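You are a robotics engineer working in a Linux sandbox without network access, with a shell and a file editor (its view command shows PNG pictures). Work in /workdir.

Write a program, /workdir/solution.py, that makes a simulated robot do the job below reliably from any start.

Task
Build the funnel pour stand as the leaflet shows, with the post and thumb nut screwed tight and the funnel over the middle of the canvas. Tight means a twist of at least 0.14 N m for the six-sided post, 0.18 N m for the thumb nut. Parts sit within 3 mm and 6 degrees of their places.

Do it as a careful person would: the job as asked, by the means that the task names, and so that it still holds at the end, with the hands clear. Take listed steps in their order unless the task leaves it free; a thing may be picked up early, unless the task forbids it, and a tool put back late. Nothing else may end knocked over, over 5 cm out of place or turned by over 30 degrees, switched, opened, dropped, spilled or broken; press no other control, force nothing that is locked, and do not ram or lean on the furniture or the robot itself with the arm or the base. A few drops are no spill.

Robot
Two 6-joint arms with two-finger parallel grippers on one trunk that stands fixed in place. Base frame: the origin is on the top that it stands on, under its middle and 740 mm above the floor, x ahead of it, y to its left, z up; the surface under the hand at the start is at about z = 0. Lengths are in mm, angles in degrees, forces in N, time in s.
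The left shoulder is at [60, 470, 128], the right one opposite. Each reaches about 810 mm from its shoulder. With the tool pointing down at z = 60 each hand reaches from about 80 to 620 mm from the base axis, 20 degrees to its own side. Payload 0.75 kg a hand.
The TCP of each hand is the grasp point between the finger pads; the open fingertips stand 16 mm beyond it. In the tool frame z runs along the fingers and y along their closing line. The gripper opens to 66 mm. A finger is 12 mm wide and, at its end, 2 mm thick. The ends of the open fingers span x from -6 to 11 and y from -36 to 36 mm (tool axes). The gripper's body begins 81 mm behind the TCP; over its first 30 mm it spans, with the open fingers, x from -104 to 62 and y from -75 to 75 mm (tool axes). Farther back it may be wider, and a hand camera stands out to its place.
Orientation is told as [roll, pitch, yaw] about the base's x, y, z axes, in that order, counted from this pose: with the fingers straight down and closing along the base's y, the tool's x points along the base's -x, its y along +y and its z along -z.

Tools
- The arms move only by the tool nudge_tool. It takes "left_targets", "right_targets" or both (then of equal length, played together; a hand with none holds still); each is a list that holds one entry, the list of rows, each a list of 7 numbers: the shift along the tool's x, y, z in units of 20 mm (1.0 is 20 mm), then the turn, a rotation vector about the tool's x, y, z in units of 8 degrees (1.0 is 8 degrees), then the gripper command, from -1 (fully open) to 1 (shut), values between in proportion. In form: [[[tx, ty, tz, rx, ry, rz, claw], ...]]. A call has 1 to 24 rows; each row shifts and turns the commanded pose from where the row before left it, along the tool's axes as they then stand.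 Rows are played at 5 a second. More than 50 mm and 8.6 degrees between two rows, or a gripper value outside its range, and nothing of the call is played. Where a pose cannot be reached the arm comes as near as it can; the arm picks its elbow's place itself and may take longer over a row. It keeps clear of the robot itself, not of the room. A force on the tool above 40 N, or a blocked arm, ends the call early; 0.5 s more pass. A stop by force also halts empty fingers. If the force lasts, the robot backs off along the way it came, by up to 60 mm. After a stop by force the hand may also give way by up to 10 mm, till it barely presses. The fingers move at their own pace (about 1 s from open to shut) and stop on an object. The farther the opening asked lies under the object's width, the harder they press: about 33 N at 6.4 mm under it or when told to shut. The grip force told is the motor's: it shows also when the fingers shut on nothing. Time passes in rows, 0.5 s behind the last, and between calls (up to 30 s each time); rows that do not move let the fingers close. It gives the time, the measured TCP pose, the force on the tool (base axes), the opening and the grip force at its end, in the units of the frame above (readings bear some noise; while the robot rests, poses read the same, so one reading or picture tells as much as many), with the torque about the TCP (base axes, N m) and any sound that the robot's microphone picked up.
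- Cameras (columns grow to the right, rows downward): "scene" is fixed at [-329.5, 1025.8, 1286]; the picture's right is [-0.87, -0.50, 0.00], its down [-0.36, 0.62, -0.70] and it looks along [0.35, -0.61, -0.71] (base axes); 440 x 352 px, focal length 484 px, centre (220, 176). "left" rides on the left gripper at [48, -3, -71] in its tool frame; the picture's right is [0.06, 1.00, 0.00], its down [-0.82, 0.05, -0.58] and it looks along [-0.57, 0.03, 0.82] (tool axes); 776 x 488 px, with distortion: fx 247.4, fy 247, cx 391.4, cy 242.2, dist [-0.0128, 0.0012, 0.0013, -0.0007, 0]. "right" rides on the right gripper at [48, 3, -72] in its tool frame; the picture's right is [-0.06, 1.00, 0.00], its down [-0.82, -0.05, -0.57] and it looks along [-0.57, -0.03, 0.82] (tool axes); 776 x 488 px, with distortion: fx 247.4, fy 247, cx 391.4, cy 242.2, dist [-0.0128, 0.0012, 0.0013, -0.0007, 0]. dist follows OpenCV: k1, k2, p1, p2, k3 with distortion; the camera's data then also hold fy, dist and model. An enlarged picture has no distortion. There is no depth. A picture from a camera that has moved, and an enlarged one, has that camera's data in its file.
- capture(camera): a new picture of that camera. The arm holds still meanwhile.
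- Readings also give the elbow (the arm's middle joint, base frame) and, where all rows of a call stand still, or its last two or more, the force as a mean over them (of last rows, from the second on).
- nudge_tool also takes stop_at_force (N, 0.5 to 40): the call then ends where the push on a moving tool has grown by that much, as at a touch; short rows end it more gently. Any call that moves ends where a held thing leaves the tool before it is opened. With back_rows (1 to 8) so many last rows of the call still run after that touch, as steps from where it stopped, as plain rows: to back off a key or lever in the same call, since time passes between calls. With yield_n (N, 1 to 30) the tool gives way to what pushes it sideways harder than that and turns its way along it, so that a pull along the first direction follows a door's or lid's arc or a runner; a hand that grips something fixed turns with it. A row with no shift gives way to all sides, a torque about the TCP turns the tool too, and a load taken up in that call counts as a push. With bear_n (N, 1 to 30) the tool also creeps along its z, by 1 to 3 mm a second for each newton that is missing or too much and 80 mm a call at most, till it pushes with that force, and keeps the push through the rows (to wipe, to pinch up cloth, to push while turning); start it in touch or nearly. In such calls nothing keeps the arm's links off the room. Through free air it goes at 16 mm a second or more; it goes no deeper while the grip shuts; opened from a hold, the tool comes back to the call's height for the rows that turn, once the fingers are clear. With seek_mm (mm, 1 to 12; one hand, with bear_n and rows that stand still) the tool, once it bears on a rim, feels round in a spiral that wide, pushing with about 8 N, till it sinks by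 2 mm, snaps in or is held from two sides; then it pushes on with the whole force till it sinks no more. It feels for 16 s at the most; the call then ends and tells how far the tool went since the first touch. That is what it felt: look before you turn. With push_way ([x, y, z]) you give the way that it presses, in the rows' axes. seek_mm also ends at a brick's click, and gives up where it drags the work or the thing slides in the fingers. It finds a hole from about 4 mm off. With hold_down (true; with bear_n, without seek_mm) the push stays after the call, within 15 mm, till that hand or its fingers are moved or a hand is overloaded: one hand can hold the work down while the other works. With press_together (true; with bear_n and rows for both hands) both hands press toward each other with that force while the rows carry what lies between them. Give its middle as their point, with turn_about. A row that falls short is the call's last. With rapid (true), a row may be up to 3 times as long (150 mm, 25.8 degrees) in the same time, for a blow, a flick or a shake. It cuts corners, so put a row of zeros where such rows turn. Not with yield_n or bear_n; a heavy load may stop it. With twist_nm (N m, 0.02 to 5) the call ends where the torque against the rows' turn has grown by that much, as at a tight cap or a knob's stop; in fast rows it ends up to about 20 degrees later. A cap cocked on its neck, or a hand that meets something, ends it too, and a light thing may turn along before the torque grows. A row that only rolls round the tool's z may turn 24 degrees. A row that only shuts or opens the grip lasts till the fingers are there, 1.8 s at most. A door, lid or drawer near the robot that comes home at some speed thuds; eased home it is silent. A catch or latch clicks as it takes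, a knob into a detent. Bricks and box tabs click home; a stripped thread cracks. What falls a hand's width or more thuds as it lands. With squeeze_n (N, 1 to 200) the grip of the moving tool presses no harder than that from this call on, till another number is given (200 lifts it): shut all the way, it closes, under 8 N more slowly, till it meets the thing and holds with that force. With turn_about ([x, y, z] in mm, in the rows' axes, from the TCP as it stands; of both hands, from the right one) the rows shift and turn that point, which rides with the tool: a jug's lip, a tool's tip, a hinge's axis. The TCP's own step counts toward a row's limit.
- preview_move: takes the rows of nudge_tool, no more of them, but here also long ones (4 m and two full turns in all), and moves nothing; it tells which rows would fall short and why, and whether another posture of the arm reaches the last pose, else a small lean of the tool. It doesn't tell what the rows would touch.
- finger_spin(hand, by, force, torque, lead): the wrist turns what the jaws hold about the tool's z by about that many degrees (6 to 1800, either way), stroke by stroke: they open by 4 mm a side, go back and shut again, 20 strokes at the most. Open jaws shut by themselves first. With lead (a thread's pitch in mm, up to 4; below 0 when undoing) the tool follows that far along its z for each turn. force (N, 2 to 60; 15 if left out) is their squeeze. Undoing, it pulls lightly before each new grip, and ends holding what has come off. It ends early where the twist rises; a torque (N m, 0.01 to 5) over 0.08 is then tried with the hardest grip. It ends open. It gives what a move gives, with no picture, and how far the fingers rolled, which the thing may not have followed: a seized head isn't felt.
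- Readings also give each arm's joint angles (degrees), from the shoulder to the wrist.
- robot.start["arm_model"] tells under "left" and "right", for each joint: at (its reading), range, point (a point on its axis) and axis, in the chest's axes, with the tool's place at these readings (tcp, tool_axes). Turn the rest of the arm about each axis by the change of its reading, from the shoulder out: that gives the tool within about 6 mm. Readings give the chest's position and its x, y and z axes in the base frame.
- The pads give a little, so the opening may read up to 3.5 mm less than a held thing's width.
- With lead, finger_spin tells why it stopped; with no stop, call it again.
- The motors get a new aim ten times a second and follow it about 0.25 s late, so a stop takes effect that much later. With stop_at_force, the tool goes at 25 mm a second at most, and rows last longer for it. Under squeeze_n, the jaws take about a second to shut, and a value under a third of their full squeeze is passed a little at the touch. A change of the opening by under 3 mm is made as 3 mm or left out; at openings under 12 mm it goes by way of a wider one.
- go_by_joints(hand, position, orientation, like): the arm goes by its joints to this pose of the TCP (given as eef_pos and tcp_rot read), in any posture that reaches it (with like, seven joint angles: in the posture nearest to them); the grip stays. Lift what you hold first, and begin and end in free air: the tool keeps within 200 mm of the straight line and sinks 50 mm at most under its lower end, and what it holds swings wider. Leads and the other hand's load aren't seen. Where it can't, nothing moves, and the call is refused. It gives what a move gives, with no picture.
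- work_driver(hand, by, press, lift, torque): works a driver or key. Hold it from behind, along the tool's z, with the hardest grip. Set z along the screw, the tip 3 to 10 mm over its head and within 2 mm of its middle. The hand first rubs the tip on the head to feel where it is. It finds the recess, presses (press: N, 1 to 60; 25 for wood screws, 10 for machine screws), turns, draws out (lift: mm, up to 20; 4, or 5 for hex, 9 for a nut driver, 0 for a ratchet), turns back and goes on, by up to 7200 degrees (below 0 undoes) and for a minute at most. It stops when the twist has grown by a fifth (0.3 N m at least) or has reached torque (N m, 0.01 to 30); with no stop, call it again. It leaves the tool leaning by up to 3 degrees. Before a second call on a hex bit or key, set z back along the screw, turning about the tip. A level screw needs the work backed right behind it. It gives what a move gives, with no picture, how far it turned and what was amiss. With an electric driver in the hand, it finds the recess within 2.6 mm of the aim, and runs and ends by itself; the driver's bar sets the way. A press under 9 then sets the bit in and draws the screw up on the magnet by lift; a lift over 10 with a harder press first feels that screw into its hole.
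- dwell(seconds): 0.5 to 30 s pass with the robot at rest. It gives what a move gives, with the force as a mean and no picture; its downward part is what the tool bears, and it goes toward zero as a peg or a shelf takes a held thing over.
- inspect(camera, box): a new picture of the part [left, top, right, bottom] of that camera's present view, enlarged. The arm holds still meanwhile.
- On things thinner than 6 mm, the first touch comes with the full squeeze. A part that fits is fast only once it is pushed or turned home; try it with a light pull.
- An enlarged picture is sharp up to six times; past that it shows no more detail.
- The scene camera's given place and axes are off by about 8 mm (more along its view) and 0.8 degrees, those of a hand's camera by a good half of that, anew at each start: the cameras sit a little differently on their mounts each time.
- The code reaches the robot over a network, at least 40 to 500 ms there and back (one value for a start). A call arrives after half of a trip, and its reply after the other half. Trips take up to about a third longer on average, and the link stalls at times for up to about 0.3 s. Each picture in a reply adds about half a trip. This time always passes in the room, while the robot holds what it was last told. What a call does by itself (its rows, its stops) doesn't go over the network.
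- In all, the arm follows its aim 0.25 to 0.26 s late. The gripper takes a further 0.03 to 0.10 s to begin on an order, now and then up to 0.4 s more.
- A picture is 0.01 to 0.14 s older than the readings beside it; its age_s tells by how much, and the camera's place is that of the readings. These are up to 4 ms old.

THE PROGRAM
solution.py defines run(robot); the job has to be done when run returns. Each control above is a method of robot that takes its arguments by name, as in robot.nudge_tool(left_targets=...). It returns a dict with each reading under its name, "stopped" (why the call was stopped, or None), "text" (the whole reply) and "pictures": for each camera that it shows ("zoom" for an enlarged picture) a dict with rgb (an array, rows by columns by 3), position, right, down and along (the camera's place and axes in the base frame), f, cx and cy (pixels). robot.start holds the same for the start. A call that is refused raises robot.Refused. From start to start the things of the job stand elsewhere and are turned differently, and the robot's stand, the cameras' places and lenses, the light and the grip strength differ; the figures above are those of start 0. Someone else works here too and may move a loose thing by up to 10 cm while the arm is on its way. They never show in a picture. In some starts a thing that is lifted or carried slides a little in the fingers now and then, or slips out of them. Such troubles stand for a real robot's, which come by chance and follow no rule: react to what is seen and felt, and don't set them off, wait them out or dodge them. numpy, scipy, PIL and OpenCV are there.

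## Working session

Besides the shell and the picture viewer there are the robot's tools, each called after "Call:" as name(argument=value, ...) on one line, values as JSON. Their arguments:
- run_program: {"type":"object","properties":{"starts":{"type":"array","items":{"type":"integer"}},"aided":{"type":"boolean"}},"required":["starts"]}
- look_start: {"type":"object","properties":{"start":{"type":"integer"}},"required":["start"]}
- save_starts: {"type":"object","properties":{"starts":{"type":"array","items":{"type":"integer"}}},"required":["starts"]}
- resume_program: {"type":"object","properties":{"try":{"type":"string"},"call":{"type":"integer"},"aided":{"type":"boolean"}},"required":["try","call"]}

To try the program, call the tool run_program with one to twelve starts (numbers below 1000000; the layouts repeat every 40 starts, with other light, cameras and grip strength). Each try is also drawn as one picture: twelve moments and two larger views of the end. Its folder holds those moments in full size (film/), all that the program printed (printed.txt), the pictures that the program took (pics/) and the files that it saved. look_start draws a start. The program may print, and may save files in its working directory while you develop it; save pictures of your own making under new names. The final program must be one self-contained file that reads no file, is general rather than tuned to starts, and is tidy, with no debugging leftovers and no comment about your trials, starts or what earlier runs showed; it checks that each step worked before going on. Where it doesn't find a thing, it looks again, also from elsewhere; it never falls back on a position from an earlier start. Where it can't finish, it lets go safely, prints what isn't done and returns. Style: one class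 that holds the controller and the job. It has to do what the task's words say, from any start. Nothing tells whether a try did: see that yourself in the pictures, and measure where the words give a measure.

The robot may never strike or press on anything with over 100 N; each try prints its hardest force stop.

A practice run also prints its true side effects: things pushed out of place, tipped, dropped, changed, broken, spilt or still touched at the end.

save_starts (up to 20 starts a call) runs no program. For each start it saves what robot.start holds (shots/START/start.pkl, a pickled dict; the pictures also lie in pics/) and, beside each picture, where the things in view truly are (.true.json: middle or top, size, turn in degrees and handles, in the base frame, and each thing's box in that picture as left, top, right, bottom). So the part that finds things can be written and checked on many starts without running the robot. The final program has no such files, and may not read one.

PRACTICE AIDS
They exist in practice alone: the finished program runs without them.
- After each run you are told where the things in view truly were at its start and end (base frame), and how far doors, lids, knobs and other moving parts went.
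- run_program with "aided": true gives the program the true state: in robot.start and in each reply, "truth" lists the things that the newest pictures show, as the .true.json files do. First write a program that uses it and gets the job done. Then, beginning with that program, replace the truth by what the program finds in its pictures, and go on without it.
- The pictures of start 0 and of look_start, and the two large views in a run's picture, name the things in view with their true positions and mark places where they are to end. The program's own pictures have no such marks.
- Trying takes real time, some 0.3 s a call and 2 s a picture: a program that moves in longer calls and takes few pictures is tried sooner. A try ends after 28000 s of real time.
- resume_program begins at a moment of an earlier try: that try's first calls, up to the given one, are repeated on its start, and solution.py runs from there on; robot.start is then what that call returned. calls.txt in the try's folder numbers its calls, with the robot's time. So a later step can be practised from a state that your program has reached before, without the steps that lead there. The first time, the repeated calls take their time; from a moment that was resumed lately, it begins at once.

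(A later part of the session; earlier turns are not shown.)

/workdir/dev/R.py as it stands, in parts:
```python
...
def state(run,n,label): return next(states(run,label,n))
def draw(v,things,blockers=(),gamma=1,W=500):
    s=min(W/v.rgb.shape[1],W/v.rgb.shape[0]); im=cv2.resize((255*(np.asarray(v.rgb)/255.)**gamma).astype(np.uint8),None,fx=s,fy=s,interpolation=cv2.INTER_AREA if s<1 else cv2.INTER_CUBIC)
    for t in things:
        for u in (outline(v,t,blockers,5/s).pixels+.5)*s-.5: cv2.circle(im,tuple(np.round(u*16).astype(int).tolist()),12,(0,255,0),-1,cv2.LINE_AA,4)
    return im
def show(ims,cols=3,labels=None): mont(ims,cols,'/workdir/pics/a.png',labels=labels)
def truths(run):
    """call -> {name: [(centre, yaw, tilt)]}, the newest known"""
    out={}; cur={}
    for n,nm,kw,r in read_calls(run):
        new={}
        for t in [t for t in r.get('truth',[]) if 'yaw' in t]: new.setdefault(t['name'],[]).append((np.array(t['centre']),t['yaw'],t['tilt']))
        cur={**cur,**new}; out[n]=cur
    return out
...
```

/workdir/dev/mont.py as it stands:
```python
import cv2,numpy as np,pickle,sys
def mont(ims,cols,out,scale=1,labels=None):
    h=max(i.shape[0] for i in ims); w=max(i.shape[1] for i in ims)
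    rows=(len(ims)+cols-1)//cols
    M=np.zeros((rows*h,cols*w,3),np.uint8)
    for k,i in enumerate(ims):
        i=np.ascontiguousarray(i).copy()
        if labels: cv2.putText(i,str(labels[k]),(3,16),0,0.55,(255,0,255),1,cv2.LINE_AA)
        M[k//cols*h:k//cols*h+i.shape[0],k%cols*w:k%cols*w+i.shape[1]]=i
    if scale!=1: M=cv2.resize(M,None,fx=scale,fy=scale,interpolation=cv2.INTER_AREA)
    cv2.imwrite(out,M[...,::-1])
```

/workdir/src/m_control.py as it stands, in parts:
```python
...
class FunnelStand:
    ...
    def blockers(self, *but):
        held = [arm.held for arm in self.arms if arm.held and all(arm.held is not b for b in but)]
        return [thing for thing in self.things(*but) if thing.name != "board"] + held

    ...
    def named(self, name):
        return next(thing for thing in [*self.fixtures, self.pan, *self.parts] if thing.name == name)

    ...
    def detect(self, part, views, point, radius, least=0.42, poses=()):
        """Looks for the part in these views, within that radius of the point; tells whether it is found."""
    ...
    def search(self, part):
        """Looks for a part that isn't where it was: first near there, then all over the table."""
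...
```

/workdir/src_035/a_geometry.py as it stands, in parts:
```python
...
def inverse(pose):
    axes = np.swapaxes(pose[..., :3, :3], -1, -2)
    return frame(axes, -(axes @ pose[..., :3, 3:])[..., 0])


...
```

```bash
cd /workdir; cat dev/tail.py; cat dev/lg; ls runs | tail -30; grep -n -E "DROP|Setback|STEP" runs/038_start63/out.txt | tail -30; grep -n -E "DROP|Setback|STEP" runs/038_start65/out.txt | tail -14
```

```text
# ================================================================ development harness
import pickle, time, sys, os, traceback, glob, resource
np.set_printoptions(precision=1, suppress=True, linewidth=200)
_out = open(os.environ.get('OUT', 'out.txt'), 'a')
_J = Record(job=None, depth=0)
def log(*a):
    print('#%-4d' % (_J.job.robot.n if _J.job and _J.job.robot else 0) + '  ' * _J.depth, *a, file=_out, flush=True)
def _strip(rep, n):
    rep = dict(rep); pics = rep.get('pictures') or {}
    if n:
        for v in pics.values(): os.makedirs('p', exist_ok=True); cv2.imwrite('p/%d.png' % n, v['rgb'])
    rep['pictures'] = {k: {**v, 'rgb': None} for k, v in pics.items()}; return rep
SNAPPED = ['track_pan', 'measure_grip', 'detect', 'confirm', 'pick', 'shove', 'insert', 'tighten', 'move_canvas', 'travel']
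def read_calls(run):
    f = open(glob.glob('/workdir/runs/%s/calls.pkl' % run)[0], 'rb')
    try:
        while 1: yield pickle.load(f)
    except (EOFError, pickle.UnpicklingError): pass
class Halt(BaseException): pass
class Recorder:
    def __init__(s, robot):
        s.r = robot; s.n = 0; s.Refused = robot.Refused; s.start = robot.start
        s.f = open('calls.pkl', 'wb'); pickle.dump((0, 'start', {}, _strip(s.start, 0)), s.f)
    def __getattr__(s, name):
        def call(**kw):
            s.n += 1
            try: rep = getattr(s.r, name)(**kw)
            except s.r.Refused as e:
                log('REFUSED', name, e); s.n -= REFUSED_UNCOUNTED; raise
            pickle.dump((s.n, name, kw, _strip(rep, s.n if name in ('capture', 'inspect') else 0)), s.f); s.f.flush()
            if rep.get('stopped'): log('STOP', rep['stopped'][:90], *[l[-24:] for l in rep['text'].splitlines() if 'first touch' in l])
            if 'sound' in rep.get('text', '').lower(): log('SOUND', [l for l in rep['text'].splitlines() if 'sound' in l.lower()])
            return rep
        return call
REFUSED_UNCOUNTED = 0
def _pose(T): return '%s t%.0f h%.0f' % (T[:3, 3], angle(T[:3, 2], Z), heading(T[:3, 0]))
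def _tool(T): return '%s lean %.0f>%.0f' % (T[:3, 3], lean_of(T), heading(T[:3, 2]))
def _show(x):
    if isinstance(x, Record): return getattr(x, 'hand', None) or getattr(x, 'name', '')
    return '%.1f' % x if isinstance(x, (int, float)) else ''
def _force(arm): return 'F%s gap %.1f' % (np.array(_J.job.reading[arm.hand + '_contact_force']), arm.gap)
def _wrap(name, after=None, enter=True):
    owner = FunnelStand if hasattr(FunnelStand, name) else None
    fn = getattr(owner, name) if owner else globals()[name]
    def call(*a, **k):
        b = a[1:] if owner else a; t = time.process_time()
        if enter: log(name, *filter(None, map(_show, b)))
        _J.depth += enter
        try: r = fn(*a, **k)
        finally: _J.depth -= enter
        if after:
            m = after(r, *b, **k); t = time.process_time() - t
            if m: log('=' if enter else name, m, '(%.0fs)' % t if t > 3 and not enter else '')
        return r
    setattr(owner, name, call) if owner else globals().__setitem__(name, call)
_support = support
def support(*a):
    _J.last = _support(*a); return _J.last
_wrap('survey', lambda r: ' | '.join('%s %s' % (t.name, _pose(t.pose)) for t in [_J.job.pan] + _J.job.fixtures[:3]) + ' errors %s' % [a.errors[:6] for a in _J.job.arms])
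for _n in ('place_pan', 'install', 'install_canvas', 'move_canvas', 'tighten', 'search', 'recover', 'set_down', 'insert'): _wrap(_n)
_wrap('find', lambda r, name, *a: '%s %s' % (name, '%s %.2f/%.2f' % (_pose(r.pose), *r.score) if r else None), False)
_wrap('refit', lambda r, *a: setattr(_J, 'refit', r), False)
_wrap('track_pan', lambda r, v: '%s %s %.2f/%.2f' % (r, _pose(_J.job.pan.pose), *_J.refit.score), False)
_wrap('confirm', lambda r, arm, p: '%s %.2f' % (_pose(p.pose), _J.refit.score[0]), False)
_wrap('measure_grip', lambda r, arm, v: 'in tool %s axis %s h%.0f %.2f' % (arm.grip[:3, 3], 100 * arm.grip[:3, 2], heading(arm.grip[:3, 0]), _support(arm.held, v, _J.job.blockers(arm.held))[0]), False)
_wrap('take_hold', lambda r, arm, p, *a: '%s in tool %s h%.0f %s' % (p.name, arm.grip[:3, 3], heading(arm.grip[:3, 0]), _force(arm)), False)
_wrap('plan_move', lambda r, arms, sc, t, seat: r and '%s %.1f pick %s place %s %s' % (r.arm.hand, r.cost, _tool(t.pose @ r.grasp), _tool(r.place), '' if r.seat is seat else 'REST') or 'NONE', False)
_wrap('plan_canvas', lambda r, *a: r and '%.1f pick %s tilt %d place %s tilt %d' % (r.cost, _tool(r.pick[0] @ r.grasp), r.pick[1], _tool(r.place[0] @ r.grasp), r.place[1]) or 'NONE', False)
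_wrap('plan_pan_place', lambda r, *a: _pose(r), False)
_wrap('shove', lambda r, plan, *a: '%s from %s by %s got %s' % (plan.arm.hand, _tool(plan.tool), (plan.move @ plan.tool - plan.tool)[:3, 3], r[:3, 3]))
_wrap('lower', lambda r, arm, goal, mouth: '%s miss %s %s' % (r, arm.tool[:3, 3] - goal[:3, 3], _force(arm)), False)
_wrap('feel_down', lambda r, arm, goal, level: '%s foot %s' % (r, ((arm.tool - goal) @ arm.grip)[:3, 3]), False)
_wrap('track_base', lambda r, p, v: p.seat[0] != 'pan' and '%s %.2f' % (_pose(_J.job.named(p.seat[0]).pose), _J.refit.score[0]), False)
_wrap('on_seat', lambda r, p: '%s %s' % (r, twist_of(inverse(_J.job.seat_of(p)) @ p.pose)[:3]), False)
_wrap('ring_offset', lambda r: '%.2f' % r, False)
_wrap('gauge', lambda r, *ps: ' | '.join('%s %s' % (p.name, twist_of(inverse(_J.job.seat_of(p)) @ p.pose)[[0, 1, 2, 5]]) for p in ps) + ' %.2f' % _J.refit.score[0], False)
_wrap('snug', lambda r, arm: '%s q5 %.0f T %.2f %s' % (r, arm.q[5], -dot(_J.job.reading[arm.hand + '_wrist_torque'], arm.tool[:3, 2]), _force(arm)), False)
_wrap('gone', lambda r, t, *a: r and t.name, False)
_wrap('route', lambda r, arm, sc, goal: r is None and 'NONE %s -> %s' % (_tool(arm.tool), _tool(goal)), False)
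_init = Setback.__init__
Setback.__init__ = lambda s, m: (log('SETBACK', m), _init(s, m))[1]
# ---- snapshots
import io
_IDS = {id(v): (n, k) for n, kind in KINDS.items() for k, v in vars(kind).items() if v is not None}
class _Rgb(np.ndarray): pass
_make_view = make_view
def make_view(picture, arm, reading):
    v = _make_view(picture, arm, reading); v.rgb = v.rgb.view(_Rgb); v.rgb.call = _J.job.robot.n if _J.job else 0; return v
class _P(pickle.Pickler):
    def persistent_id(s, o):
        if id(o) in _IDS: return ('kind', *_IDS[id(o)])
        if isinstance(o, _Rgb) and hasattr(o, 'call'): return ('rgb', o.call)
        if isinstance(o, Recorder): return ('robot',)
class _U(pickle.Unpickler):
    def persistent_load(s, p):
        if p[0] == 'kind': return getattr(KINDS.get(p[1]), p[2], None)
        if p[0] == 'robot': return None
        rgb = cv2.GaussianBlur(cv2.imread('/workdir/runs/%s/p/%d.png' % (s.run, p[1])), (0, 0), 0.7).view(_Rgb); rgb.call = p[1]; return rgb
def snap(label, *args):
    if not _J.job.robot or not _J.job.robot.r: return
    b = io.BytesIO(); state = dict(vars(_J.job)); state['reading'] = {k: v for k, v in state['reading'].items() if k != 'pictures'}
    _P(b).dump((state, args))
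    with open('snaps.pkl', 'ab') as f: pickle.dump((_J.job.robot.n, label, b.getvalue()), f)
def snaps(run):
    f = open('/workdir/runs/%s/snaps.pkl' % run, 'rb')
    try:
        while 1: yield pickle.load(f)
    except (EOFError, pickle.UnpicklingError): pass
def unsnap(run, data):
    u = _U(io.BytesIO(data)); u.run = run; state, args = u.load(); job = FunnelStand.__new__(FunnelStand); vars(job).update(state); return job, args
def _snapping(name):
    fn = getattr(FunnelStand, name)
    def call(s, *a, **k):
        snap(name, a, k); return fn(s, *a, **k)
    setattr(FunnelStand, name, call)
for _n in SNAPPED: _snapping(_n)
_persist = FunnelStand.persist
def _persist2(s, step, *a):
    _J.step += 1
    if _J.step <= _J.skip: return True
    if _J.step > _J.until: return False
    def again():
        _J.tries[_J.step] = _J.tries.get(_J.step, 0) + 1
        if _J.tries[_J.step] > _J.most: raise Halt()
        log('STEP', _J.step); snap('step', _J.step); return step()
    return _persist(s, again, *a)
FunnelStand.persist = _persist2
_J.step, _J.skip, _J.until, _J.tries, _J.most = 0, 0, 99, {}, 5
RESUME = None
_J.hook = lambda job: None
def run(robot):
    rec = Recorder(robot); _J.job = None if RESUME else FunnelStand(rec)
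    if RESUME:
        _J.job, (step,) = unsnap(RESUME[0], [d for n, label, d in snaps(RESUME[0]) if (n, label) == (RESUME[1], 'step')][-1])
        _J.job.robot, rec.n, _J.skip = rec, RESUME[1], step - 1
    try: _J.hook(_J.job); _J.job.build()
    except Halt: log('HALT'); print('halted in step', _J.step)
    except Exception as e: log(traceback.format_exc()); print('CRASH', repr(e))
    log('END t=%.0f cpu=%.0f mem=%d' % (_J.job.reading['t'], time.process_time(), resource.getrusage(resource.RUSAGE_SELF).ru_maxrss / 1024))
#!/bin/bash
# lg RUN lo hi : filtered log
awk -v lo=${2:-0} -v hi=${3:-99999} '{n=substr($1,2)+0; if(n>=lo&&n<=hi)print}' /workdir/runs/$1/out.txt | cut -c1-${W:-150} | grep -v "${F:-on_seat False\|confirm\|track_pan True\|find riser\|take_hold}"
032_start0
032_start1
032_start18
032_start24
032_start36
032_start39
033_start44
033_start45
033_start46
033_start47
033_start48
033_start49
033_start50
033_start51
034_start52
034_start53
035_start54
035_start55
035_start56
035_start57
035_start59
035_start60
035_start61
035_start62
036_start52
037_start52
038_start63
038_start65
038_start66
038_start67
1:#0    STEP 1
14:#57   STEP 2
30:#129  STEP 3
38:#150      DROP riser [179.4  81.5  56.4] t1 h-159
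46:#167  STEP 3
51:#175  STEP 4
64:#211      DROP riser [343.8 116.7 151.4] t6 h-136
71:#228  STEP 4
88:#278  STEP 5
103:#323  STEP 6
118:#372  STEP 7
134:#432  STEP 8
156:#542  STEP 9
164:#562      DROP sleeve [313.8 -48.2 220.9] t91 h85
180:#612  STEP 9
208:#696  STEP 10
216:#715      DROP ring arm [324.5 -40.3 168.6] t0 h-170
229:#748  STEP 10
245:#797  STEP 11
253:#818      DROP nut [249.  -24.8 176. ] t1 h149
270:#872  STEP 11
294:#1025 STEP 12
307:#1064 STEP 13
315:#1087     DROP funnel [ 336.6 -159.    98.1] t82 h-158
336:#1159 STEP 13
370:#1267 STEP 13
398:#1350 STEP 13
190:#690      DROP sleeve [335.  -71.5 169.9] t0 h-143
202:#719  STEP 9
219:#772  STEP 10
227:#791      DROP ring arm [335.8 -95.3 163.3] t0 h-176
240:#820  STEP 10
259:#870  STEP 11
267:#889      DROP nut [ 196.3 -185.1   64.5] t0 h-111
279:#919  STEP 11
302:#1068 STEP 12
315:#1111 STEP 13
323:#1131     DROP funnel [303.8 -73.8 189.4] t0 h-173
336:#1161 STEP 13
347:#1175 STEP 13
358:#1190 STEP 13
```

```bash
cd /workdir; cat src/a_geometry.py src/b_shapes.py
```

```text
"""Builds the funnel pour stand with two arms, guided by the hand cameras.

Lengths are in mm, angles in degrees, forces in N. A pose is a 4 x 4 matrix.
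"""
from functools import cache
from types import SimpleNamespace as Record

import cv2
import numpy as np
from scipy import ndimage
from scipy.spatial import ConvexHull, cKDTree
from scipy.spatial.transform import Rotation

X, Y, Z = np.eye(3)
STAR = np.r_[np.eye(3), -np.eye(3)]
RAD = np.pi / 180


# ---------------------------------------------------------------- rigid motions

def length(v):
    return np.linalg.norm(v, axis=-1)


def unit(v):
    v = np.asarray(v, float)
    return v / np.maximum(length(v), 1e-12)[..., None]


def dot(a, b):
    return np.einsum("...i,...i->...", a, b)


def angle(a, b):
    return np.arccos(np.clip(dot(unit(a), unit(b)), -1, 1)) / RAD


def wrap(degrees, period=360):
    return (degrees + period / 2) % period - period / 2


def heading(v):
    return np.arctan2(v[..., 1], v[..., 0]) / RAD


def ramp(value, low, high):
    return np.clip((value - low) / (high - low), 0, 1)


def frame(axes=np.eye(3), origin=(0, 0, 0)):
    axes, origin = np.asarray(axes, float), np.asarray(origin, float)
    pose = np.zeros(np.broadcast_shapes(axes.shape[:-2], origin.shape[:-1]) + (4, 4))
    pose[..., :3, :3], pose[..., :3, 3], pose[..., 3, 3] = axes, origin, 1
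    return pose


def shift(by):
    return frame(origin=by)


def turn(axis, degrees):
    """The rotation about an axis through the origin; one for each angle given."""
    cross = np.cross(np.eye(3), unit(axis))
    a = np.asarray(degrees, float)[..., None, None] * RAD
    return frame(np.eye(3) + np.sin(a) * cross + (1 - np.cos(a)) * cross @ cross)


def turn_about(point, axis, degrees):
    return shift(point) @ turn(axis, degrees) @ shift(-np.asarray(point))


def swing(a, b):
    """The least rotation that takes direction a to direction b."""
    return turn(np.cross(a, b), angle(a, b))


def motion(twist):
    """The pose given by a shift and a rotation vector."""
    return shift(twist[:3]) @ turn(twist[3:], length(twist[3:]))


def twist_of(pose):
    return np.r_[pose[:3, 3], Rotation.from_matrix(pose[:3, :3]).as_rotvec(degrees=True)]


def inverse(pose):
    axes = np.swapaxes(pose[..., :3, :3], -1, -2)
    return frame(axes, -(axes @ pose[..., :3, 3:])[..., 0])


def apply(pose, points):
    return np.asarray(points, float) @ pose[:3, :3].T + pose[:3, 3]


def between(a, b, share):
    """The pose that lies the given share of the way from a to b."""
    return a @ motion(twist_of(inverse(a) @ b) * share)


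def twists(pose):
    """Columns: what unit shifts along, and turns about, the pose's axes are in the base frame."""
    axes, origin = pose[:3, :3], pose[:3, 3]
    return np.block([[axes, np.cross(origin, axes.T).T * RAD], [np.zeros((3, 3)), axes * RAD]])


def steps(low, high, size):
    return np.arange(low, high + size / 2, size)


def grid(*axes):
    return np.stack(np.meshgrid(*axes, indexing="ij"), -1)


# ---------------------------------------------------------------- arms

DOWN = turn(Y, 180)
JOINTS = [0, 1, 3, 4, 5, 6]
ERROR_SPREAD = np.repeat([2.5, 2.5, 5, 0.3, 1.5, 0.5], 3) + 7 * (np.arange(18) == 14)


def read_pose(reply, hand):
    axes = Rotation.from_euler("xyz", reply[hand + "_tcp_rot"], degrees=True).as_matrix()
    return frame(axes, reply[hand + "_eef_pos"]) @ DOWN


def camera_pose(picture):
    axes = np.array([picture["right"], picture["down"], picture["along"]]).T
    return frame(Rotation.from_matrix(axes).as_matrix(), picture["position"])


def camera_lens(picture):
    return Record(size=np.array(picture["rgb"].shape[1::-1]), centre=np.array([picture["cx"], picture["cy"]]),
                  focus=np.array([picture["f"], picture.get("fy", picture["f"])]), dist=picture.get("dist", np.zeros(5)))


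def make_arm(start, hand):
    """An arm's measures, its errors (none known yet) and its state."""
    model, picture = start["arm_model"][hand], start["pictures"][hand]
    _, shoulder, elbow, _, wrist, _ = np.array(model["point"])[JOINTS]
    tcp, upper = np.array(model["tcp"]), elbow - shoulder
    sense = np.array([1, 1, 1, 1, 1, 1] if model["axis"][0][2] > 0 else [-1, 1, 1, -1, 1, -1])
    arm = Record(
        hand=hand, side=np.sign(shoulder[1]), shoulder=shoulder + start["chest position"],
        links=length(np.array([upper, wrist - elbow, tcp - wrist])),
        crank=np.arctan2(length(upper[:2]), upper[2]) / RAD - model["at"][1],
        limits=np.sort(np.array(model["range"])[JOINTS] * sense[:, None]),
        told_mount=inverse(read_pose(start, hand)) @ camera_pose(picture), lens=camera_lens(picture),
        tint=np.zeros(3), play=np.zeros(6), claw=-1.0, parked=False, held=None, grip=None, width=0, source=None)
    set_errors(arm, np.zeros(18))
    return arm


def set_errors(arm, errors):
    """Six joint offsets, the twist of the arm's foot and the twist of its camera on the mount."""
    arm.errors, arm.offsets = errors, errors[:6]
    arm.base = shift(arm.shoulder) @ motion(errors[6:12]) @ shift(-arm.shoulder)
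    arm.mount = arm.told_mount @ motion(errors[12:])


def link_poses(arm, q):
    """The frames of the six joints and of the tool, for the angles q."""
    q = np.moveaxis(np.asarray(q, float), -1, 0)
    waist = shift(arm.shoulder) @ turn(Z, q[0])
    upper = waist @ turn(Y, q[1] + arm.crank)
    fore = upper @ shift(arm.links[0] * Z) @ turn(Y, q[2] - arm.crank)
    roll = fore @ shift(arm.links[1] * Z) @ turn(Z, q[3])
    wrist = roll @ turn(Y, q[4])
    flange = wrist @ turn(Z, q[5])
    return waist, upper, fore, roll, wrist, flange, flange @ shift(arm.links[2] * Z)


def told_tool(arm, q):
    return link_poses(arm, q)[-1]


def told_joints(arm, pose):
    """The joint angles at which the tool reads the given pose or poses."""
    upper, fore, hand = arm.links
    wrist = pose[..., :3, 3] - hand * pose[..., :3, 2] - arm.shoulder
    span = length(wrist)
    bend = np.arccos(np.clip((span ** 2 - upper ** 2 - fore ** 2) / (2 * upper * fore), -1, 1))
    lean = (np.arctan2(length(wrist[..., :2]), wrist[..., 2])
            - np.arctan2(fore * np.sin(bend), upper + fore * np.cos(bend)))
    rest = turn(Y, -(lean + bend) / RAD) @ turn(Z, -heading(wrist)) @ pose
    return np.stack([heading(wrist), lean / RAD - arm.crank, bend / RAD + arm.crank, heading(rest[..., :3, 2]),
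                     angle(rest[..., :3, 2], Z), heading(rest[..., 2, :3] * [-1, 1, 1])], -1)


def true_tool(arm, q):
    return arm.base @ told_tool(arm, q + arm.offsets)


def joints_for(arm, pose):
    """The joint readings at which the tool truly stands at the given pose or poses."""
    return told_joints(arm, inverse(arm.base) @ pose) - arm.offsets


def joint_slack(arm, q):
    """How far each joint's aim leads it for the arm's weight, and at most for its friction."""
    load = length(link_poses(arm, q)[3][..., :2, 3] - arm.shoulder[:2])[..., None] / 480
    return (load * [0, -1.1, 0, 0, 0, 0] + [0, 0, -0.45, 0, 0, 0],
            load * [0, 0.75, 0, 0, 0, 0] + [0.12, 0, 0.26, 0.1, 0.18, 0.15])


def leeway(arm, q):
    """Degrees left before a joint's limit, the stretched elbow or the straight wrist."""
    bend = np.minimum(q[..., 2], q[..., 2] + arm.offsets[2]) - arm.crank
    ends = np.minimum(q - arm.limits[:, 0], arm.limits[:, 1] - q).min(-1)
    return np.minimum(ends, np.minimum(bend - 15, q[..., 4] - 10))


def tool_pose(point, yaw=0, lean=0, toward=0):
    """The tool turned by yaw from its home, then leant so that its tips point toward a heading."""
    return shift(point) @ turn(turn(Z, toward)[:3, 1], -lean) @ turn(Z, yaw) @ DOWN


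# ---------------------------------------------------------------- shapes

def solid(corners, faces):
    """A closed triangle mesh with its creases, ready for outlines and lines of sight."""
    corners, faces = np.asarray(corners, float), np.asarray(faces)
    a, b, c = corners[faces.T]
    normals = np.cross(b - a, c - a)
    real = length(normals) > 1e-9
    faces, normals = faces[real], unit(normals[real])
    sharing = {}
    for number, face in enumerate(faces):
        for k in range(3):
            sharing.setdefault(tuple(sorted((face[k], face[k - 1]))), []).append(number)
    ends, sides = (np.array(x) for x in zip(*sharing.items()))
    fold = angle(*normals[sides.T])
    middle = (corners.min(0) + corners.max(0)) / 2
    return Record(corners=corners, faces=faces, normals=normals, a=a[real], ab=(b - a)[real], ac=(c - a)[real],
                  ends=corners[ends[fold > 0.3]], sides=sides[fold > 0.3], sharp=fold[fold > 0.3] > 35,
                  middle=middle, radius=length(corners - middle).max())


def lathe(profile, sides=36, phase=0):
    """The solid swept about z by a profile of (radius, height), listed from the bottom outward and up."""
    around = turn(Z, phase + np.arange(sides) * 360 / sides)[:, :3, 0]
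    corners, rings = [], []
    for radius, height in profile:
        rings.append(len(corners) + np.arange(sides) * (radius > 0))
        corners += list(radius * around + height * Z) if radius else [height * Z]
    faces = []
    for low, high in zip(rings, rings[1:] + rings[:int(profile[0][0] > 0)]):
        faces += list(zip(low, np.roll(low, -1), np.roll(high, -1))) + list(zip(low, np.roll(high, -1), high))
    return solid(corners, faces)


def rod(radius, low, high, sides=36, phase=0):
    return lathe([(0, low), (radius, low), (radius, high), (0, high)], sides, phase)


def tube(inner, outer, low, high):
    return lathe([(inner, low), (outer, low), (outer, high), (inner, high)])


def hull(points):
    points = np.asarray(points, float)
    skin = ConvexHull(points)
    a, b, c = points[skin.simplices.T]
    outward = dot(np.cross(b - a, c - a), skin.equations[:, :3]) > 0
    return solid(points, np.where(outward[:, None], skin.simplices, skin.simplices[:, ::-1]))


def block(x, y, z):
    return hull(grid(x, y, z).reshape(-1, 3))


def moved(shape, pose):
    return solid(apply(pose, shape.corners), shape.faces)


def joined(*shapes):
    firsts = np.cumsum([0] + [len(s.corners) for s in shapes])
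    return solid(np.vstack([s.corners for s in shapes]), np.vstack([s.faces + n for s, n in zip(shapes, firsts)]))


def resting(shape, pose):
    """The pose, shifted so that the shape rests on the level 0 with its middle over the origin."""
    return shift(-apply(pose, shape.middle) * [1, 1, 0] - apply(pose, shape.corners)[:, 2].min() * Z) @ pose


def hides(shape, eye, points):
    """Which points lie behind the shape, seen from the eye; all in the shape's frame."""
    rays, hidden, to_middle = points - eye, np.zeros(len(points), bool), shape.middle - eye
    spans = length(rays)
    along = np.clip(rays @ to_middle / spans, 0, spans)
    near = np.flatnonzero(along * (along - 2 * rays @ to_middle / spans) + to_middle @ to_middle < shape.radius ** 2)
    if len(near):
        front = dot(shape.normals, eye - shape.a) > 0
        origin, ab, ac = eye - shape.a[front], shape.ab[front], shape.ac[front]
        planes = np.array([np.cross(ac, ab).T, np.cross(ac, origin).T, np.cross(origin, ab).T], np.float32)
        height = -dot(origin, planes[0].T).astype(np.float32)
        for some in np.array_split(near, 1 + len(near) // 1000):
            scale, u, v = rays[some].astype(np.float32) @ planes
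            hidden[some] = ((np.minimum(u, v) > -1e-5 * scale) & (u + v < (1 + 1e-5) * scale)
                            & (height < scale * (1 - 0.3 / spans[some, None]).astype(np.float32))).any(1)
    return hidden


def visible_edges(shape, eye, spacing):
    """Points on the edges in sight, the way across each edge, and whether it is on the silhouette."""
    front = (dot(shape.normals, eye - shape.a) > 0)[shape.sides]
    limb = front[:, 0] != front[:, 1]
    used = np.flatnonzero(limb | front[:, 0] & shape.sharp)
    first, last = shape.ends[used, 0], shape.ends[used, 1]
    run = np.r_[0, np.cumsum(length(last - first))]
    at = np.arange(spacing / 2, run[-1], spacing)
    edge = np.searchsorted(run, at) - 1
    along = unit(last - first)[edge]
    points = first[edge] + along * (at - run[edge])[:, None]
    across = unit(np.cross(along, points - eye))
    across *= np.where(dot(across, shape.normals[shape.sides[used[edge]]].sum(1)) < 0, -1, 1)[:, None]
    limb = limb[used[edge]]
    seen = ~hides(shape, eye, points + 0.05 * across * limb[:, None])
    points, across, limb = points[seen], across[seen], limb[seen]
    return points, across, limb & ~hides(shape, eye, eye + 9 * (points + 0.7 * across - eye))


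def skin_points(shape, spacing=4):
    """Points that cover the shape's surface about that far apart."""
    points = []
    for a, ab, ac in zip(shape.a, shape.ab, shape.ac):
        u, v = grid(*(np.linspace(0, 1, 2 + int(length(side) / spacing * 1.5)) for side in (ab, ac))).reshape(-1, 2).T
        points.append((a + u[:, None] * ab + v[:, None] * ac)[u + v < 1.001])
    points = np.vstack(points)
    return points[np.unique(np.round(points / spacing), axis=0, return_index=True)[1]]
```

```bash
cd /workdir/dev; ./lg 038_start63 1064 1500; echo ------; ./lg 038_start65 1111 1300; tail -12 ../runs/038_start63/printed.txt; ls ../runs/038_start63 ../runs/038_start63/film
```

```text
#1064 gauge ring arm [ 0.5 -1.8  0.3 -8.8] 0.86 
#1064 ring_offset 0.13 
#1064 STEP 13
#1064 install funnel
#1073   find funnel [ 467.6 -136.9   11.9] t73 h77 0.60/0.84 
#1073   plan_move right 10.2 pick [501.  -87.9  35.3] lean 29>-37 place [ 147.6 -208.9   36.4] lean 7>177 REST 
#1086   set_down right
#1087     DROP funnel [ 336.6 -159.    98.1] t82 h-158
#1089     SETBACK the right hand lost its hold
#1089 recover
#1106   find canvas [150.9  21.5  38.1] t0 h-85 0.73/0.33 
#1115   find funnel [ 341.5 -155.6   49.1] t102 h-116 0.34/0.54 
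#1115   find funnel [ 289.4 -109.    91.9] t165 h-175 0.26/0.42 (3s)
#1115   search funnel
#1124     find funnel [258.4 -81.2  10.3] t62 h-35 0.26/0.33 
#1133     find funnel [266.4 -64.6  11.5] t67 h-43 0.43/0.67 
#1141   find funnel [267.9 -63.5  11.6] t67 h-49 0.48/0.40 
#1141   place_pan 30.0
#1141     plan_pan_place [175.3  23.   -0.4] t0 h-84 
#1141   install_canvas 1.2
#1146     gauge canvas [-1.2  0.4  0.8 -1.1] 0.74 
#1146     shove 0.0
#1152     = left from [140.8 109.6  60.4] lean 0>-78 by [ 0.8 -7.7  0. ] got [ 1.5 -7.8 -0. ] 
#1159     gauge canvas [-0.   0.3  0.7 -0.8] 0.73 
#1159 STEP 13
#1159 install funnel
#1168   find funnel [268.6 -63.2  11.8] t67 h-40 0.43/0.41 
#1168   plan_move right 2.3 pick [ 305.8 -111.7   40.6] lean 44>127 place [149.1  21.7 152.8] lean 22>51  
#1177   insert right funnel
#1182     measure_grip in tool [23.1  1.3 61.8] axis [-38.1  -0.6 -92.5] h-179 0.44 
#1182     track_base [254.3  32.4 127.7] t0 h-174 0.84 
#1194     feel_down True foot [-0.7  0.1 19.1] 
#1196     lower True miss [-0.5  0.6  0.9] F[-1.5 -6.9  4.9] gap 53.4 
#1208   find funnel [149.8  23.2  85.5] t1 h48 0.39/0.73 (3s)
#1208   find funnel [149.7  23.1  85.5] t1 h-124 0.39/0.74 (5s)
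#1208   search funnel
#1218     find funnel [149.7  23.9  84.8] t0 h-21 0.44/0.44 
#1226   find funnel [148.5  18.9  85. ] t0 h12 0.38/0.68 (3s)
#1226   find funnel [148.5  18.8  85. ] t0 h75 0.38/0.68 (5s)
#1226   search funnel
#1235     find funnel [147.5  19.   85.1] t0 h-16 0.41/0.41 (4s)
#1244     find funnel [149.7  26.2  85.1] t2 h59 0.52/0.27 
#1252   find funnel [150.9  26.7  84.9] t0 h52 0.39/0.75 (3s)
#1252   find funnel [150.9  26.6  84.9] t0 h105 0.39/0.74 (5s)
#1252   search funnel
#1261     find funnel [150.4  26.4  84.9] t1 h142 0.47/0.50 (3s)
#1261   SETBACK the funnel can't be made out
#1261 recover
#1267   place_pan 30.0
#1267     plan_pan_place [179.7  19.1  -0.1] t0 h-84 
#1267 STEP 13
#1267 install funnel
#1275   find funnel [149.9  26.8  85. ] t1 h64 0.40/0.77 (3s)
#1275   find funnel [150.2  27.3  85. ] t0 h105 0.39/0.79 (5s)
#1275   search funnel
#1284     find funnel [150.1  27.3  84.8] t1 h-70 0.48/0.50 (3s)
#1292   find funnel [161.1  39.4  69.3] t75 h-170 0.23/0.15 (4s)
#1292   find funnel [164.8  34.8  70.9] t79 h-147 0.29/0.19 (5s)
#1292   search funnel
#1301     find funnel [148.5  21.8  85.5] t8 h-80 0.35/0.35 (4s)
#1310     find funnel [ 52.3 176.4   5.7] t66 h-24 0.57/0.84 
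#1319   find funnel [ 51.8 175.9   6.1] t66 h-9 0.67/0.93 
#1319   plan_move left 2.7 pick [108.6 155.6  36. ] lean 41>-179 place [147.5  26.1 151.7] lean 30>-54  
#1329   insert left funnel
#1334     measure_grip in tool [31.8  0.6 57.6] axis [-50.4  -0.6 -86.4] h147 0.84 
#1334     SETBACK the ring arm has moved
#1334 recover
#1335   set_down left
#1341     measure_grip in tool [31.7  0.4 57.6] axis [-50.3  -0.3 -86.4] h147 0.85 
#1350   place_pan 30.0
#1350     plan_pan_place [179.8  19.1   0.1] t0 h-84 
#1350 STEP 13
#1350 install funnel
#1358   find funnel [147.3 218.7   6.2] t66 h94 0.65/0.92 
#1358   plan_move left 2.3 pick [162.5 277.5  35.8] lean 44>-112 place [150.6  21.  152.7] lean 22>156  
#1366   insert left funnel
#1371     SETBACK something is in the left hand's way
#1371 recover
#1372   set_down left
#1377     measure_grip in tool [-38.9  -1.8  45. ] axis [ 71.7   3.3 -69.6] h24 0.53 
#1377     SETBACK a pose is out of reach
#1377 recover
#1378   set_down left
#1382     measure_grip in tool [-39.4  -1.4  44. ] axis [ 72.9   2.6 -68.4] h22 0.59 
#1391   place_pan 30.0
#1391     plan_pan_place [179.8  19.   -0.2] t0 h-84 
#1391 HALT
#1391 END t=2616 cpu=335 mem=394
------
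#1111 gauge ring arm [-0.5  0.6  1.4 -7.6] 0.85 
#1111 ring_offset 0.12 
#1111 STEP 13
#1111 install funnel
#1119   find funnel [ 443.8 -198.1   12.6] t1 h3 0.60/0.79 
#1119   plan_move right 2.0 pick [ 443.7 -198.6   84.6] lean 0>-173 place [174.9 -26.1 156.2] lean 0>-95  
#1129   insert right funnel
#1131     DROP funnel [303.8 -73.8 189.4] t0 h-173
#1133     SETBACK the right hand lost its hold
#1133 recover
#1148   find canvas [174.4 -26.   38.1] t0 h-93 0.71/0.39 
#1157   find funnel [302.  -65.8  13.9] t67 h170 0.77/0.55 
#1157   place_pan 30.0
#1157     plan_pan_place [198.9 -26.6  -0.6] t0 h-92 
#1157   install_canvas 1.2
#1161     gauge canvas [ 0.1  0.   0.8 -1. ] 0.68 
#1161 STEP 13
#1161 install funnel
#1169   find funnel [302.2 -65.3  14.2] t67 h174 0.73/0.77 
#1169   plan_move NONE (27s)
#1169   SETBACK the funnel can't be grasped
#1169 recover
#1175   place_pan 30.0
#1175     plan_pan_place [199.1 -26.5  -0.6] t0 h-92 
#1175 STEP 13
#1175 install funnel
#1184   find funnel [302.4 -65.   14.2] t67 h153 0.74/0.77 
#1184   plan_move NONE (27s)
#1184   SETBACK the funnel can't be grasped
#1184 recover
#1190   place_pan 30.0
#1190     plan_pan_place [199.3 -26.5  -0.4] t0 h-92 
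#1190 STEP 13
#1190 install funnel
#1199   find funnel [302.4 -65.3  14.4] t67 h161 0.73/0.76 
#1199   plan_move NONE (28s)
#1199   SETBACK the funnel can't be grasped
#1199 recover
#1205   place_pan 30.0
#1205     plan_pan_place [199.3 -26.2  -0.5] t0 h-92 
#1205 HALT
#1205 END t=2113 cpu=355 mem=382
Setback: the left hand lost its hold
Setback: the left hand lost its hold
Setback: the right hand lost its hold
Setback: the right hand lost its hold
Setback: the right hand lost its hold
Setback: the right hand lost its hold
Setback: the funnel can't be made out
Setback: the ring arm has moved
Setback: something is in the left hand's way
Setback: a pose is out of reach
halted in step 13
../runs/038_start63:
calls.pkl
calls.txt
film
film.png
out.txt
p
pics
printed.txt
snaps.pkl
solution.py

../runs/038_start63/film:
00_0s.png
01_52s.png
02_134s.png
03_248s.png
04_392s.png
05_607s.png
06_880s.png
07_1087s.png
08_1341s.png
09_1739s.png
10_2140s.png
11_2617s.png
```

```bash
cd /workdir/dev; cat > t1.py <<'E'
from R import *
run='038_start63'
ims=[];labs=[]
for n in (1208,1226,1292):
    J,(a,k)=state(run,n,'detect')
    part,views=a[0],a[1]
    p=J.named('funnel')
    for v in views[:4]:
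        ims.append(draw(v,[p] if v.size[0]!=776 else [],J.blockers(p))); labs.append(str(v.rgb.call))
show(ims,4,labs)
E
python3 t1.py
```

```text
(no output)
```

View /workdir/pics/a.png

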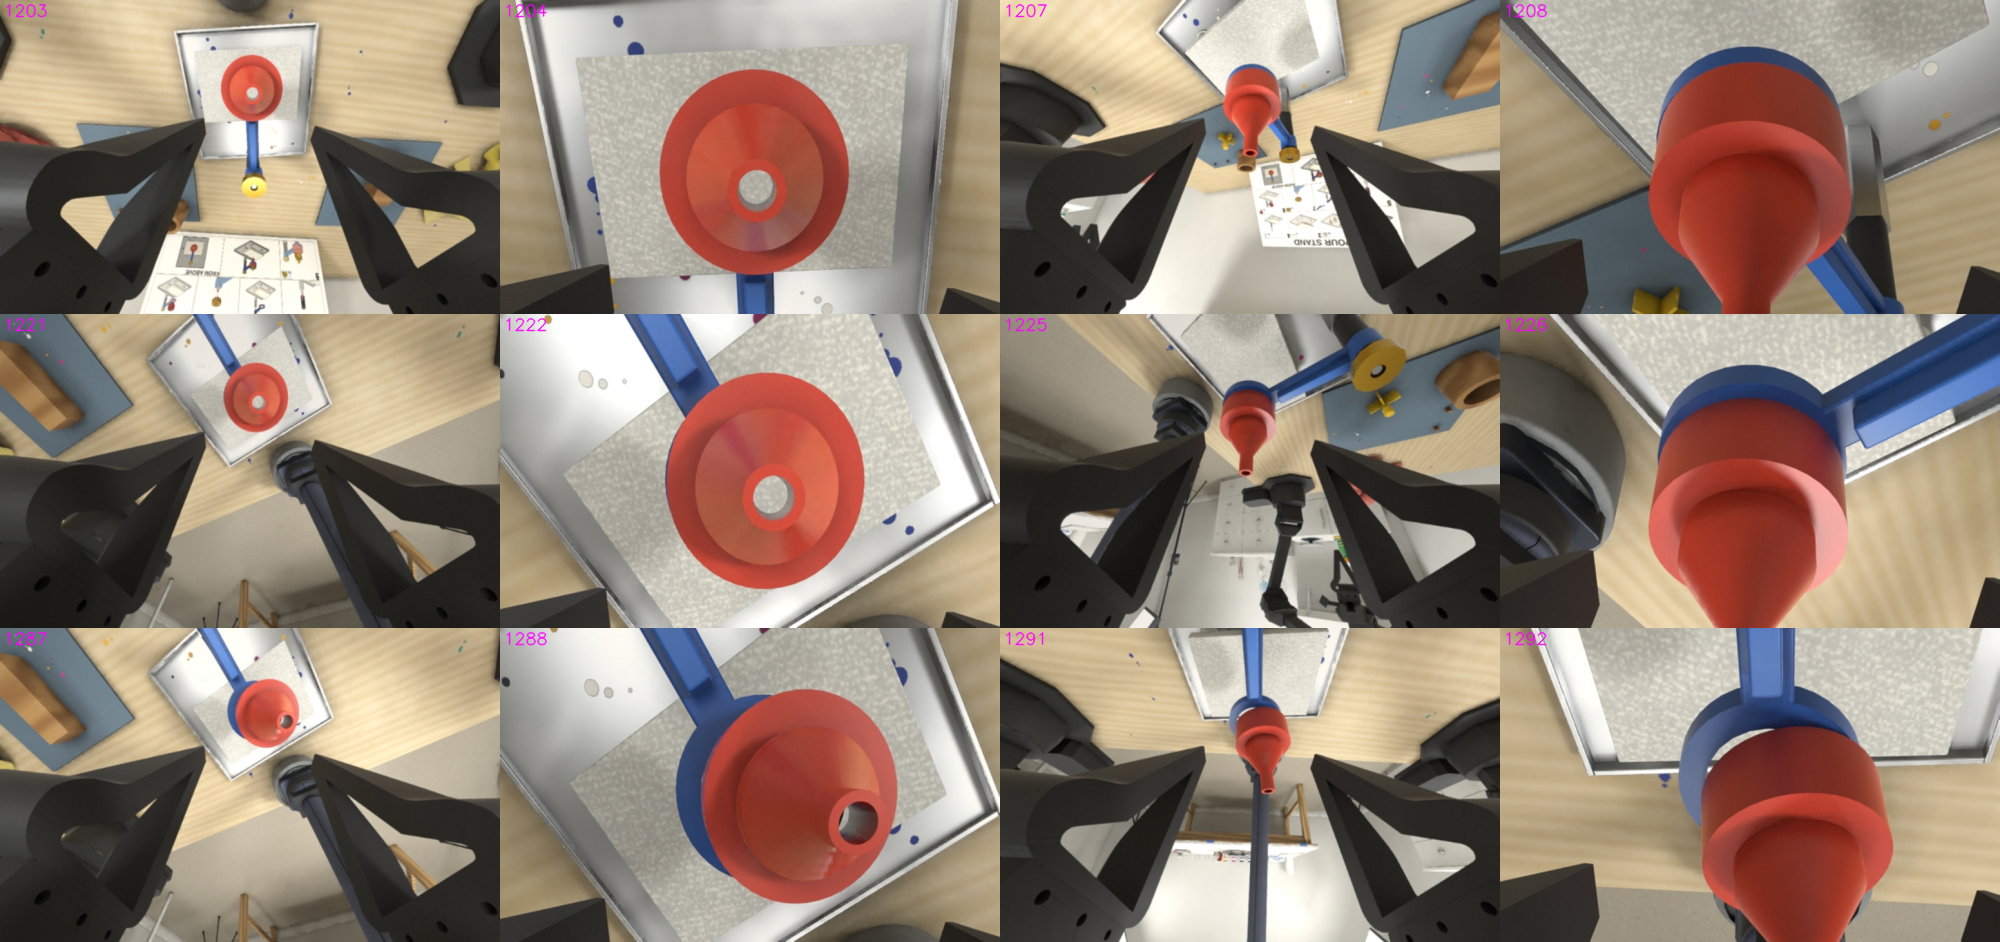

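```bash
cd /workdir/dev; cat > t1.py <<'E'
from R import *
run='038_start63'
ims=[];labs=[]
for n in (1115,1141,1168):
    J,(a,k)=state(run,n,'detect')
    part,views=a[0],a[1]
    p=J.named('funnel')
    J.detect(*a,**k); p=part
    for v in views[:4]:
        ims.append(draw(v,[p],J.blockers(p))); labs.append(str(v.rgb.call))
T=truths(run); print([ (k,v) for k,v in T[1168].items() if 'funnel' in k])
show(ims,4,labs)
E
python3 t1.py
```

```text
[('pouring funnel', [(array([ 321., -128.,   46.]), -18.0, 113)]), ('funnel divider', [(array([ 333., -151.,   28.]), -66.0, 0)]), ('funnel board', [(array([ 362., -206.,   31.]), -90.0, 0)]), ('funnel stand leaflet', [(array([631.,  15., 133.]), -93.0, 0)])]
```

View /workdir/pics/a.png

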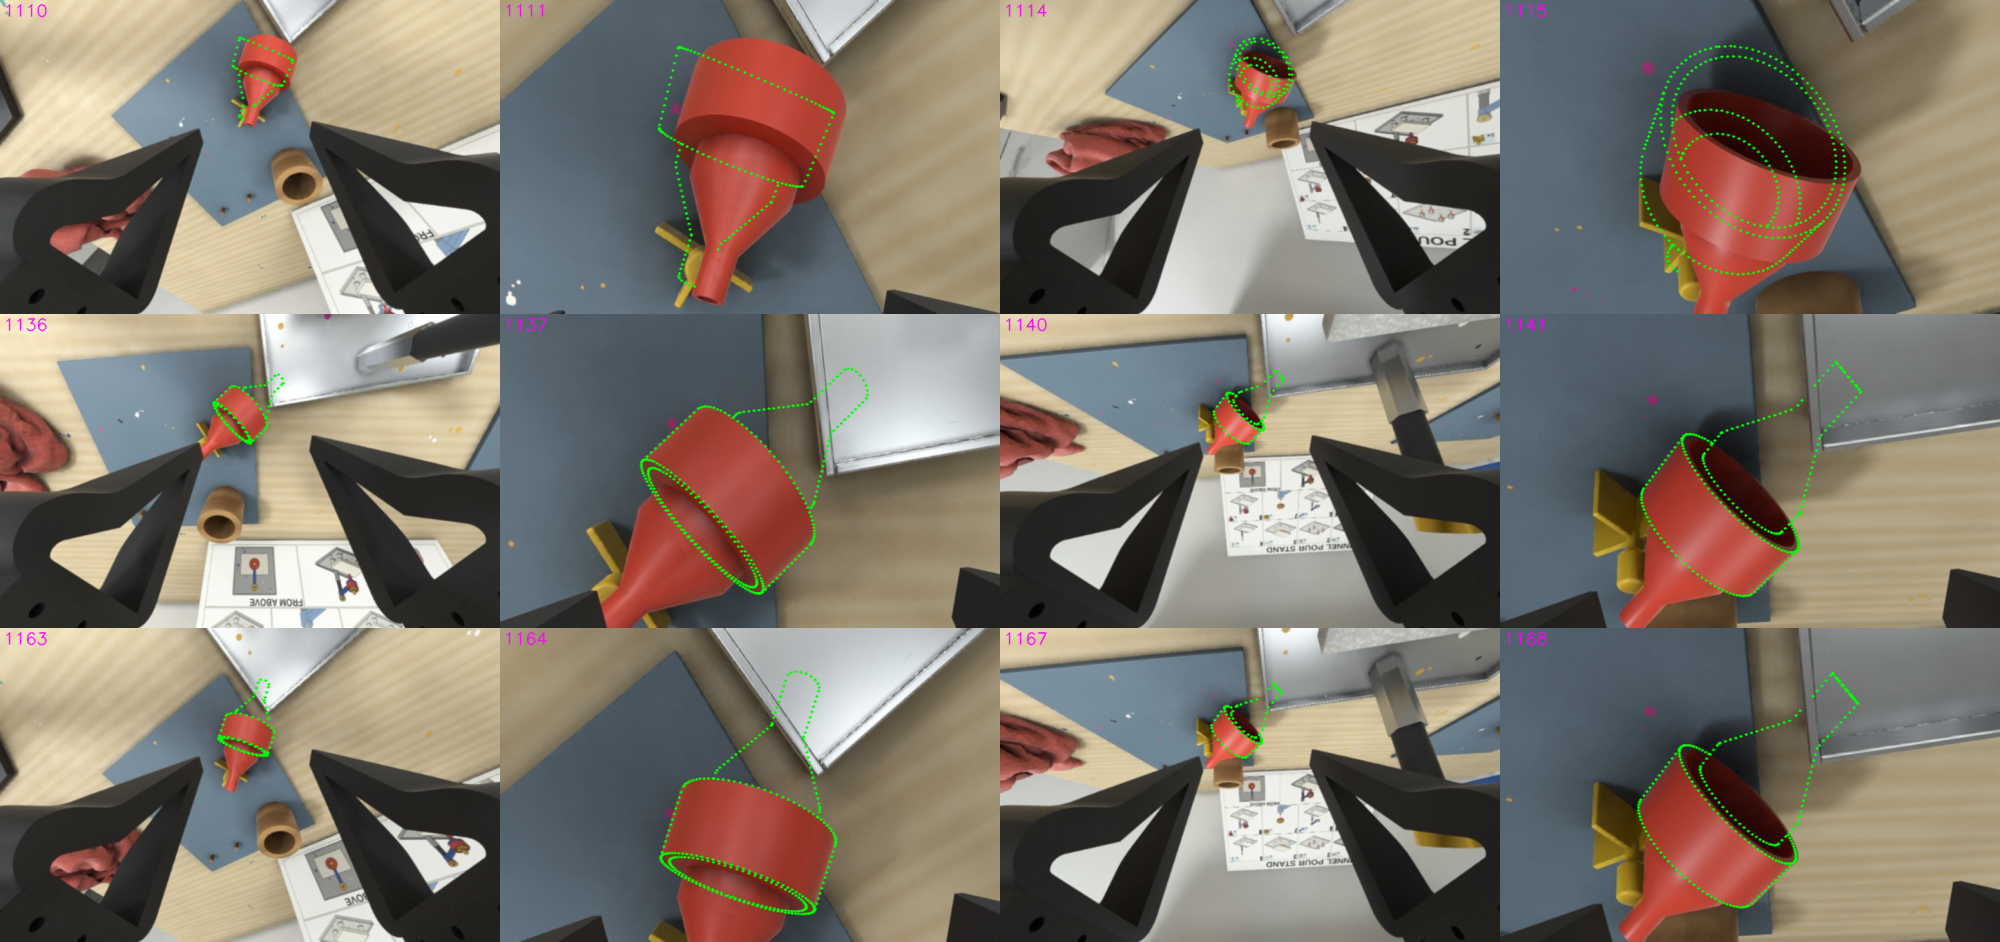

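```bash
cd /workdir/dev; cat > t1.py <<'E'
from R import *
run='038_start65'
ims=[];labs=[]
for n in (1169,):
    J,(a,k)=state(run,n,'detect')
    part,views=a[0],a[1]
    J.detect(*a,**k); p=part
    for v in views[:4]:
        ims.append(draw(v,[p],J.blockers(p))); labs.append(str(v.rgb.call))
    print(inverse(J.pan.pose)@p.pose)
run='038_start67'
import re
for l in open('/workdir/runs/%s/out.txt'%run):
    if re.search('DROP|SETBACK|STEP|find canvas|gauge canvas',l) and int(l[1:5])>800: print(l.rstrip()[:140])
show(ims,4,labs)
E
python3 t1.py
```

```text
[[ -0.1   1.   -0.2  35.8]
 [ -0.4  -0.2  -0.9 104.8]
 [ -0.9   0.    0.4  13.5]
 [  0.    0.    0.    1. ]]
#812    find canvas [190.7  -8.4  48. ] t0 h-111 0.60/0.13
#829        SETBACK the canvas can't be grasped
#844      find canvas [179.9 -36.9  39.9] t1 h69 0.54/0.31
#853        SETBACK the fingers missed the canvas
#869      find canvas [191.5  -5.7  40.1] t5 h69 0.44/0.29
#873      gauge canvas [  0.5  -0.7  -0.1 179.5] 0.79
#873  STEP 11
#1097   SETBACK the nut doesn't come tight
#1104 STEP 11
#1284   SETBACK the nut doesn't come tight
#1291 STEP 11
#1457   SETBACK the nut doesn't come tight
```

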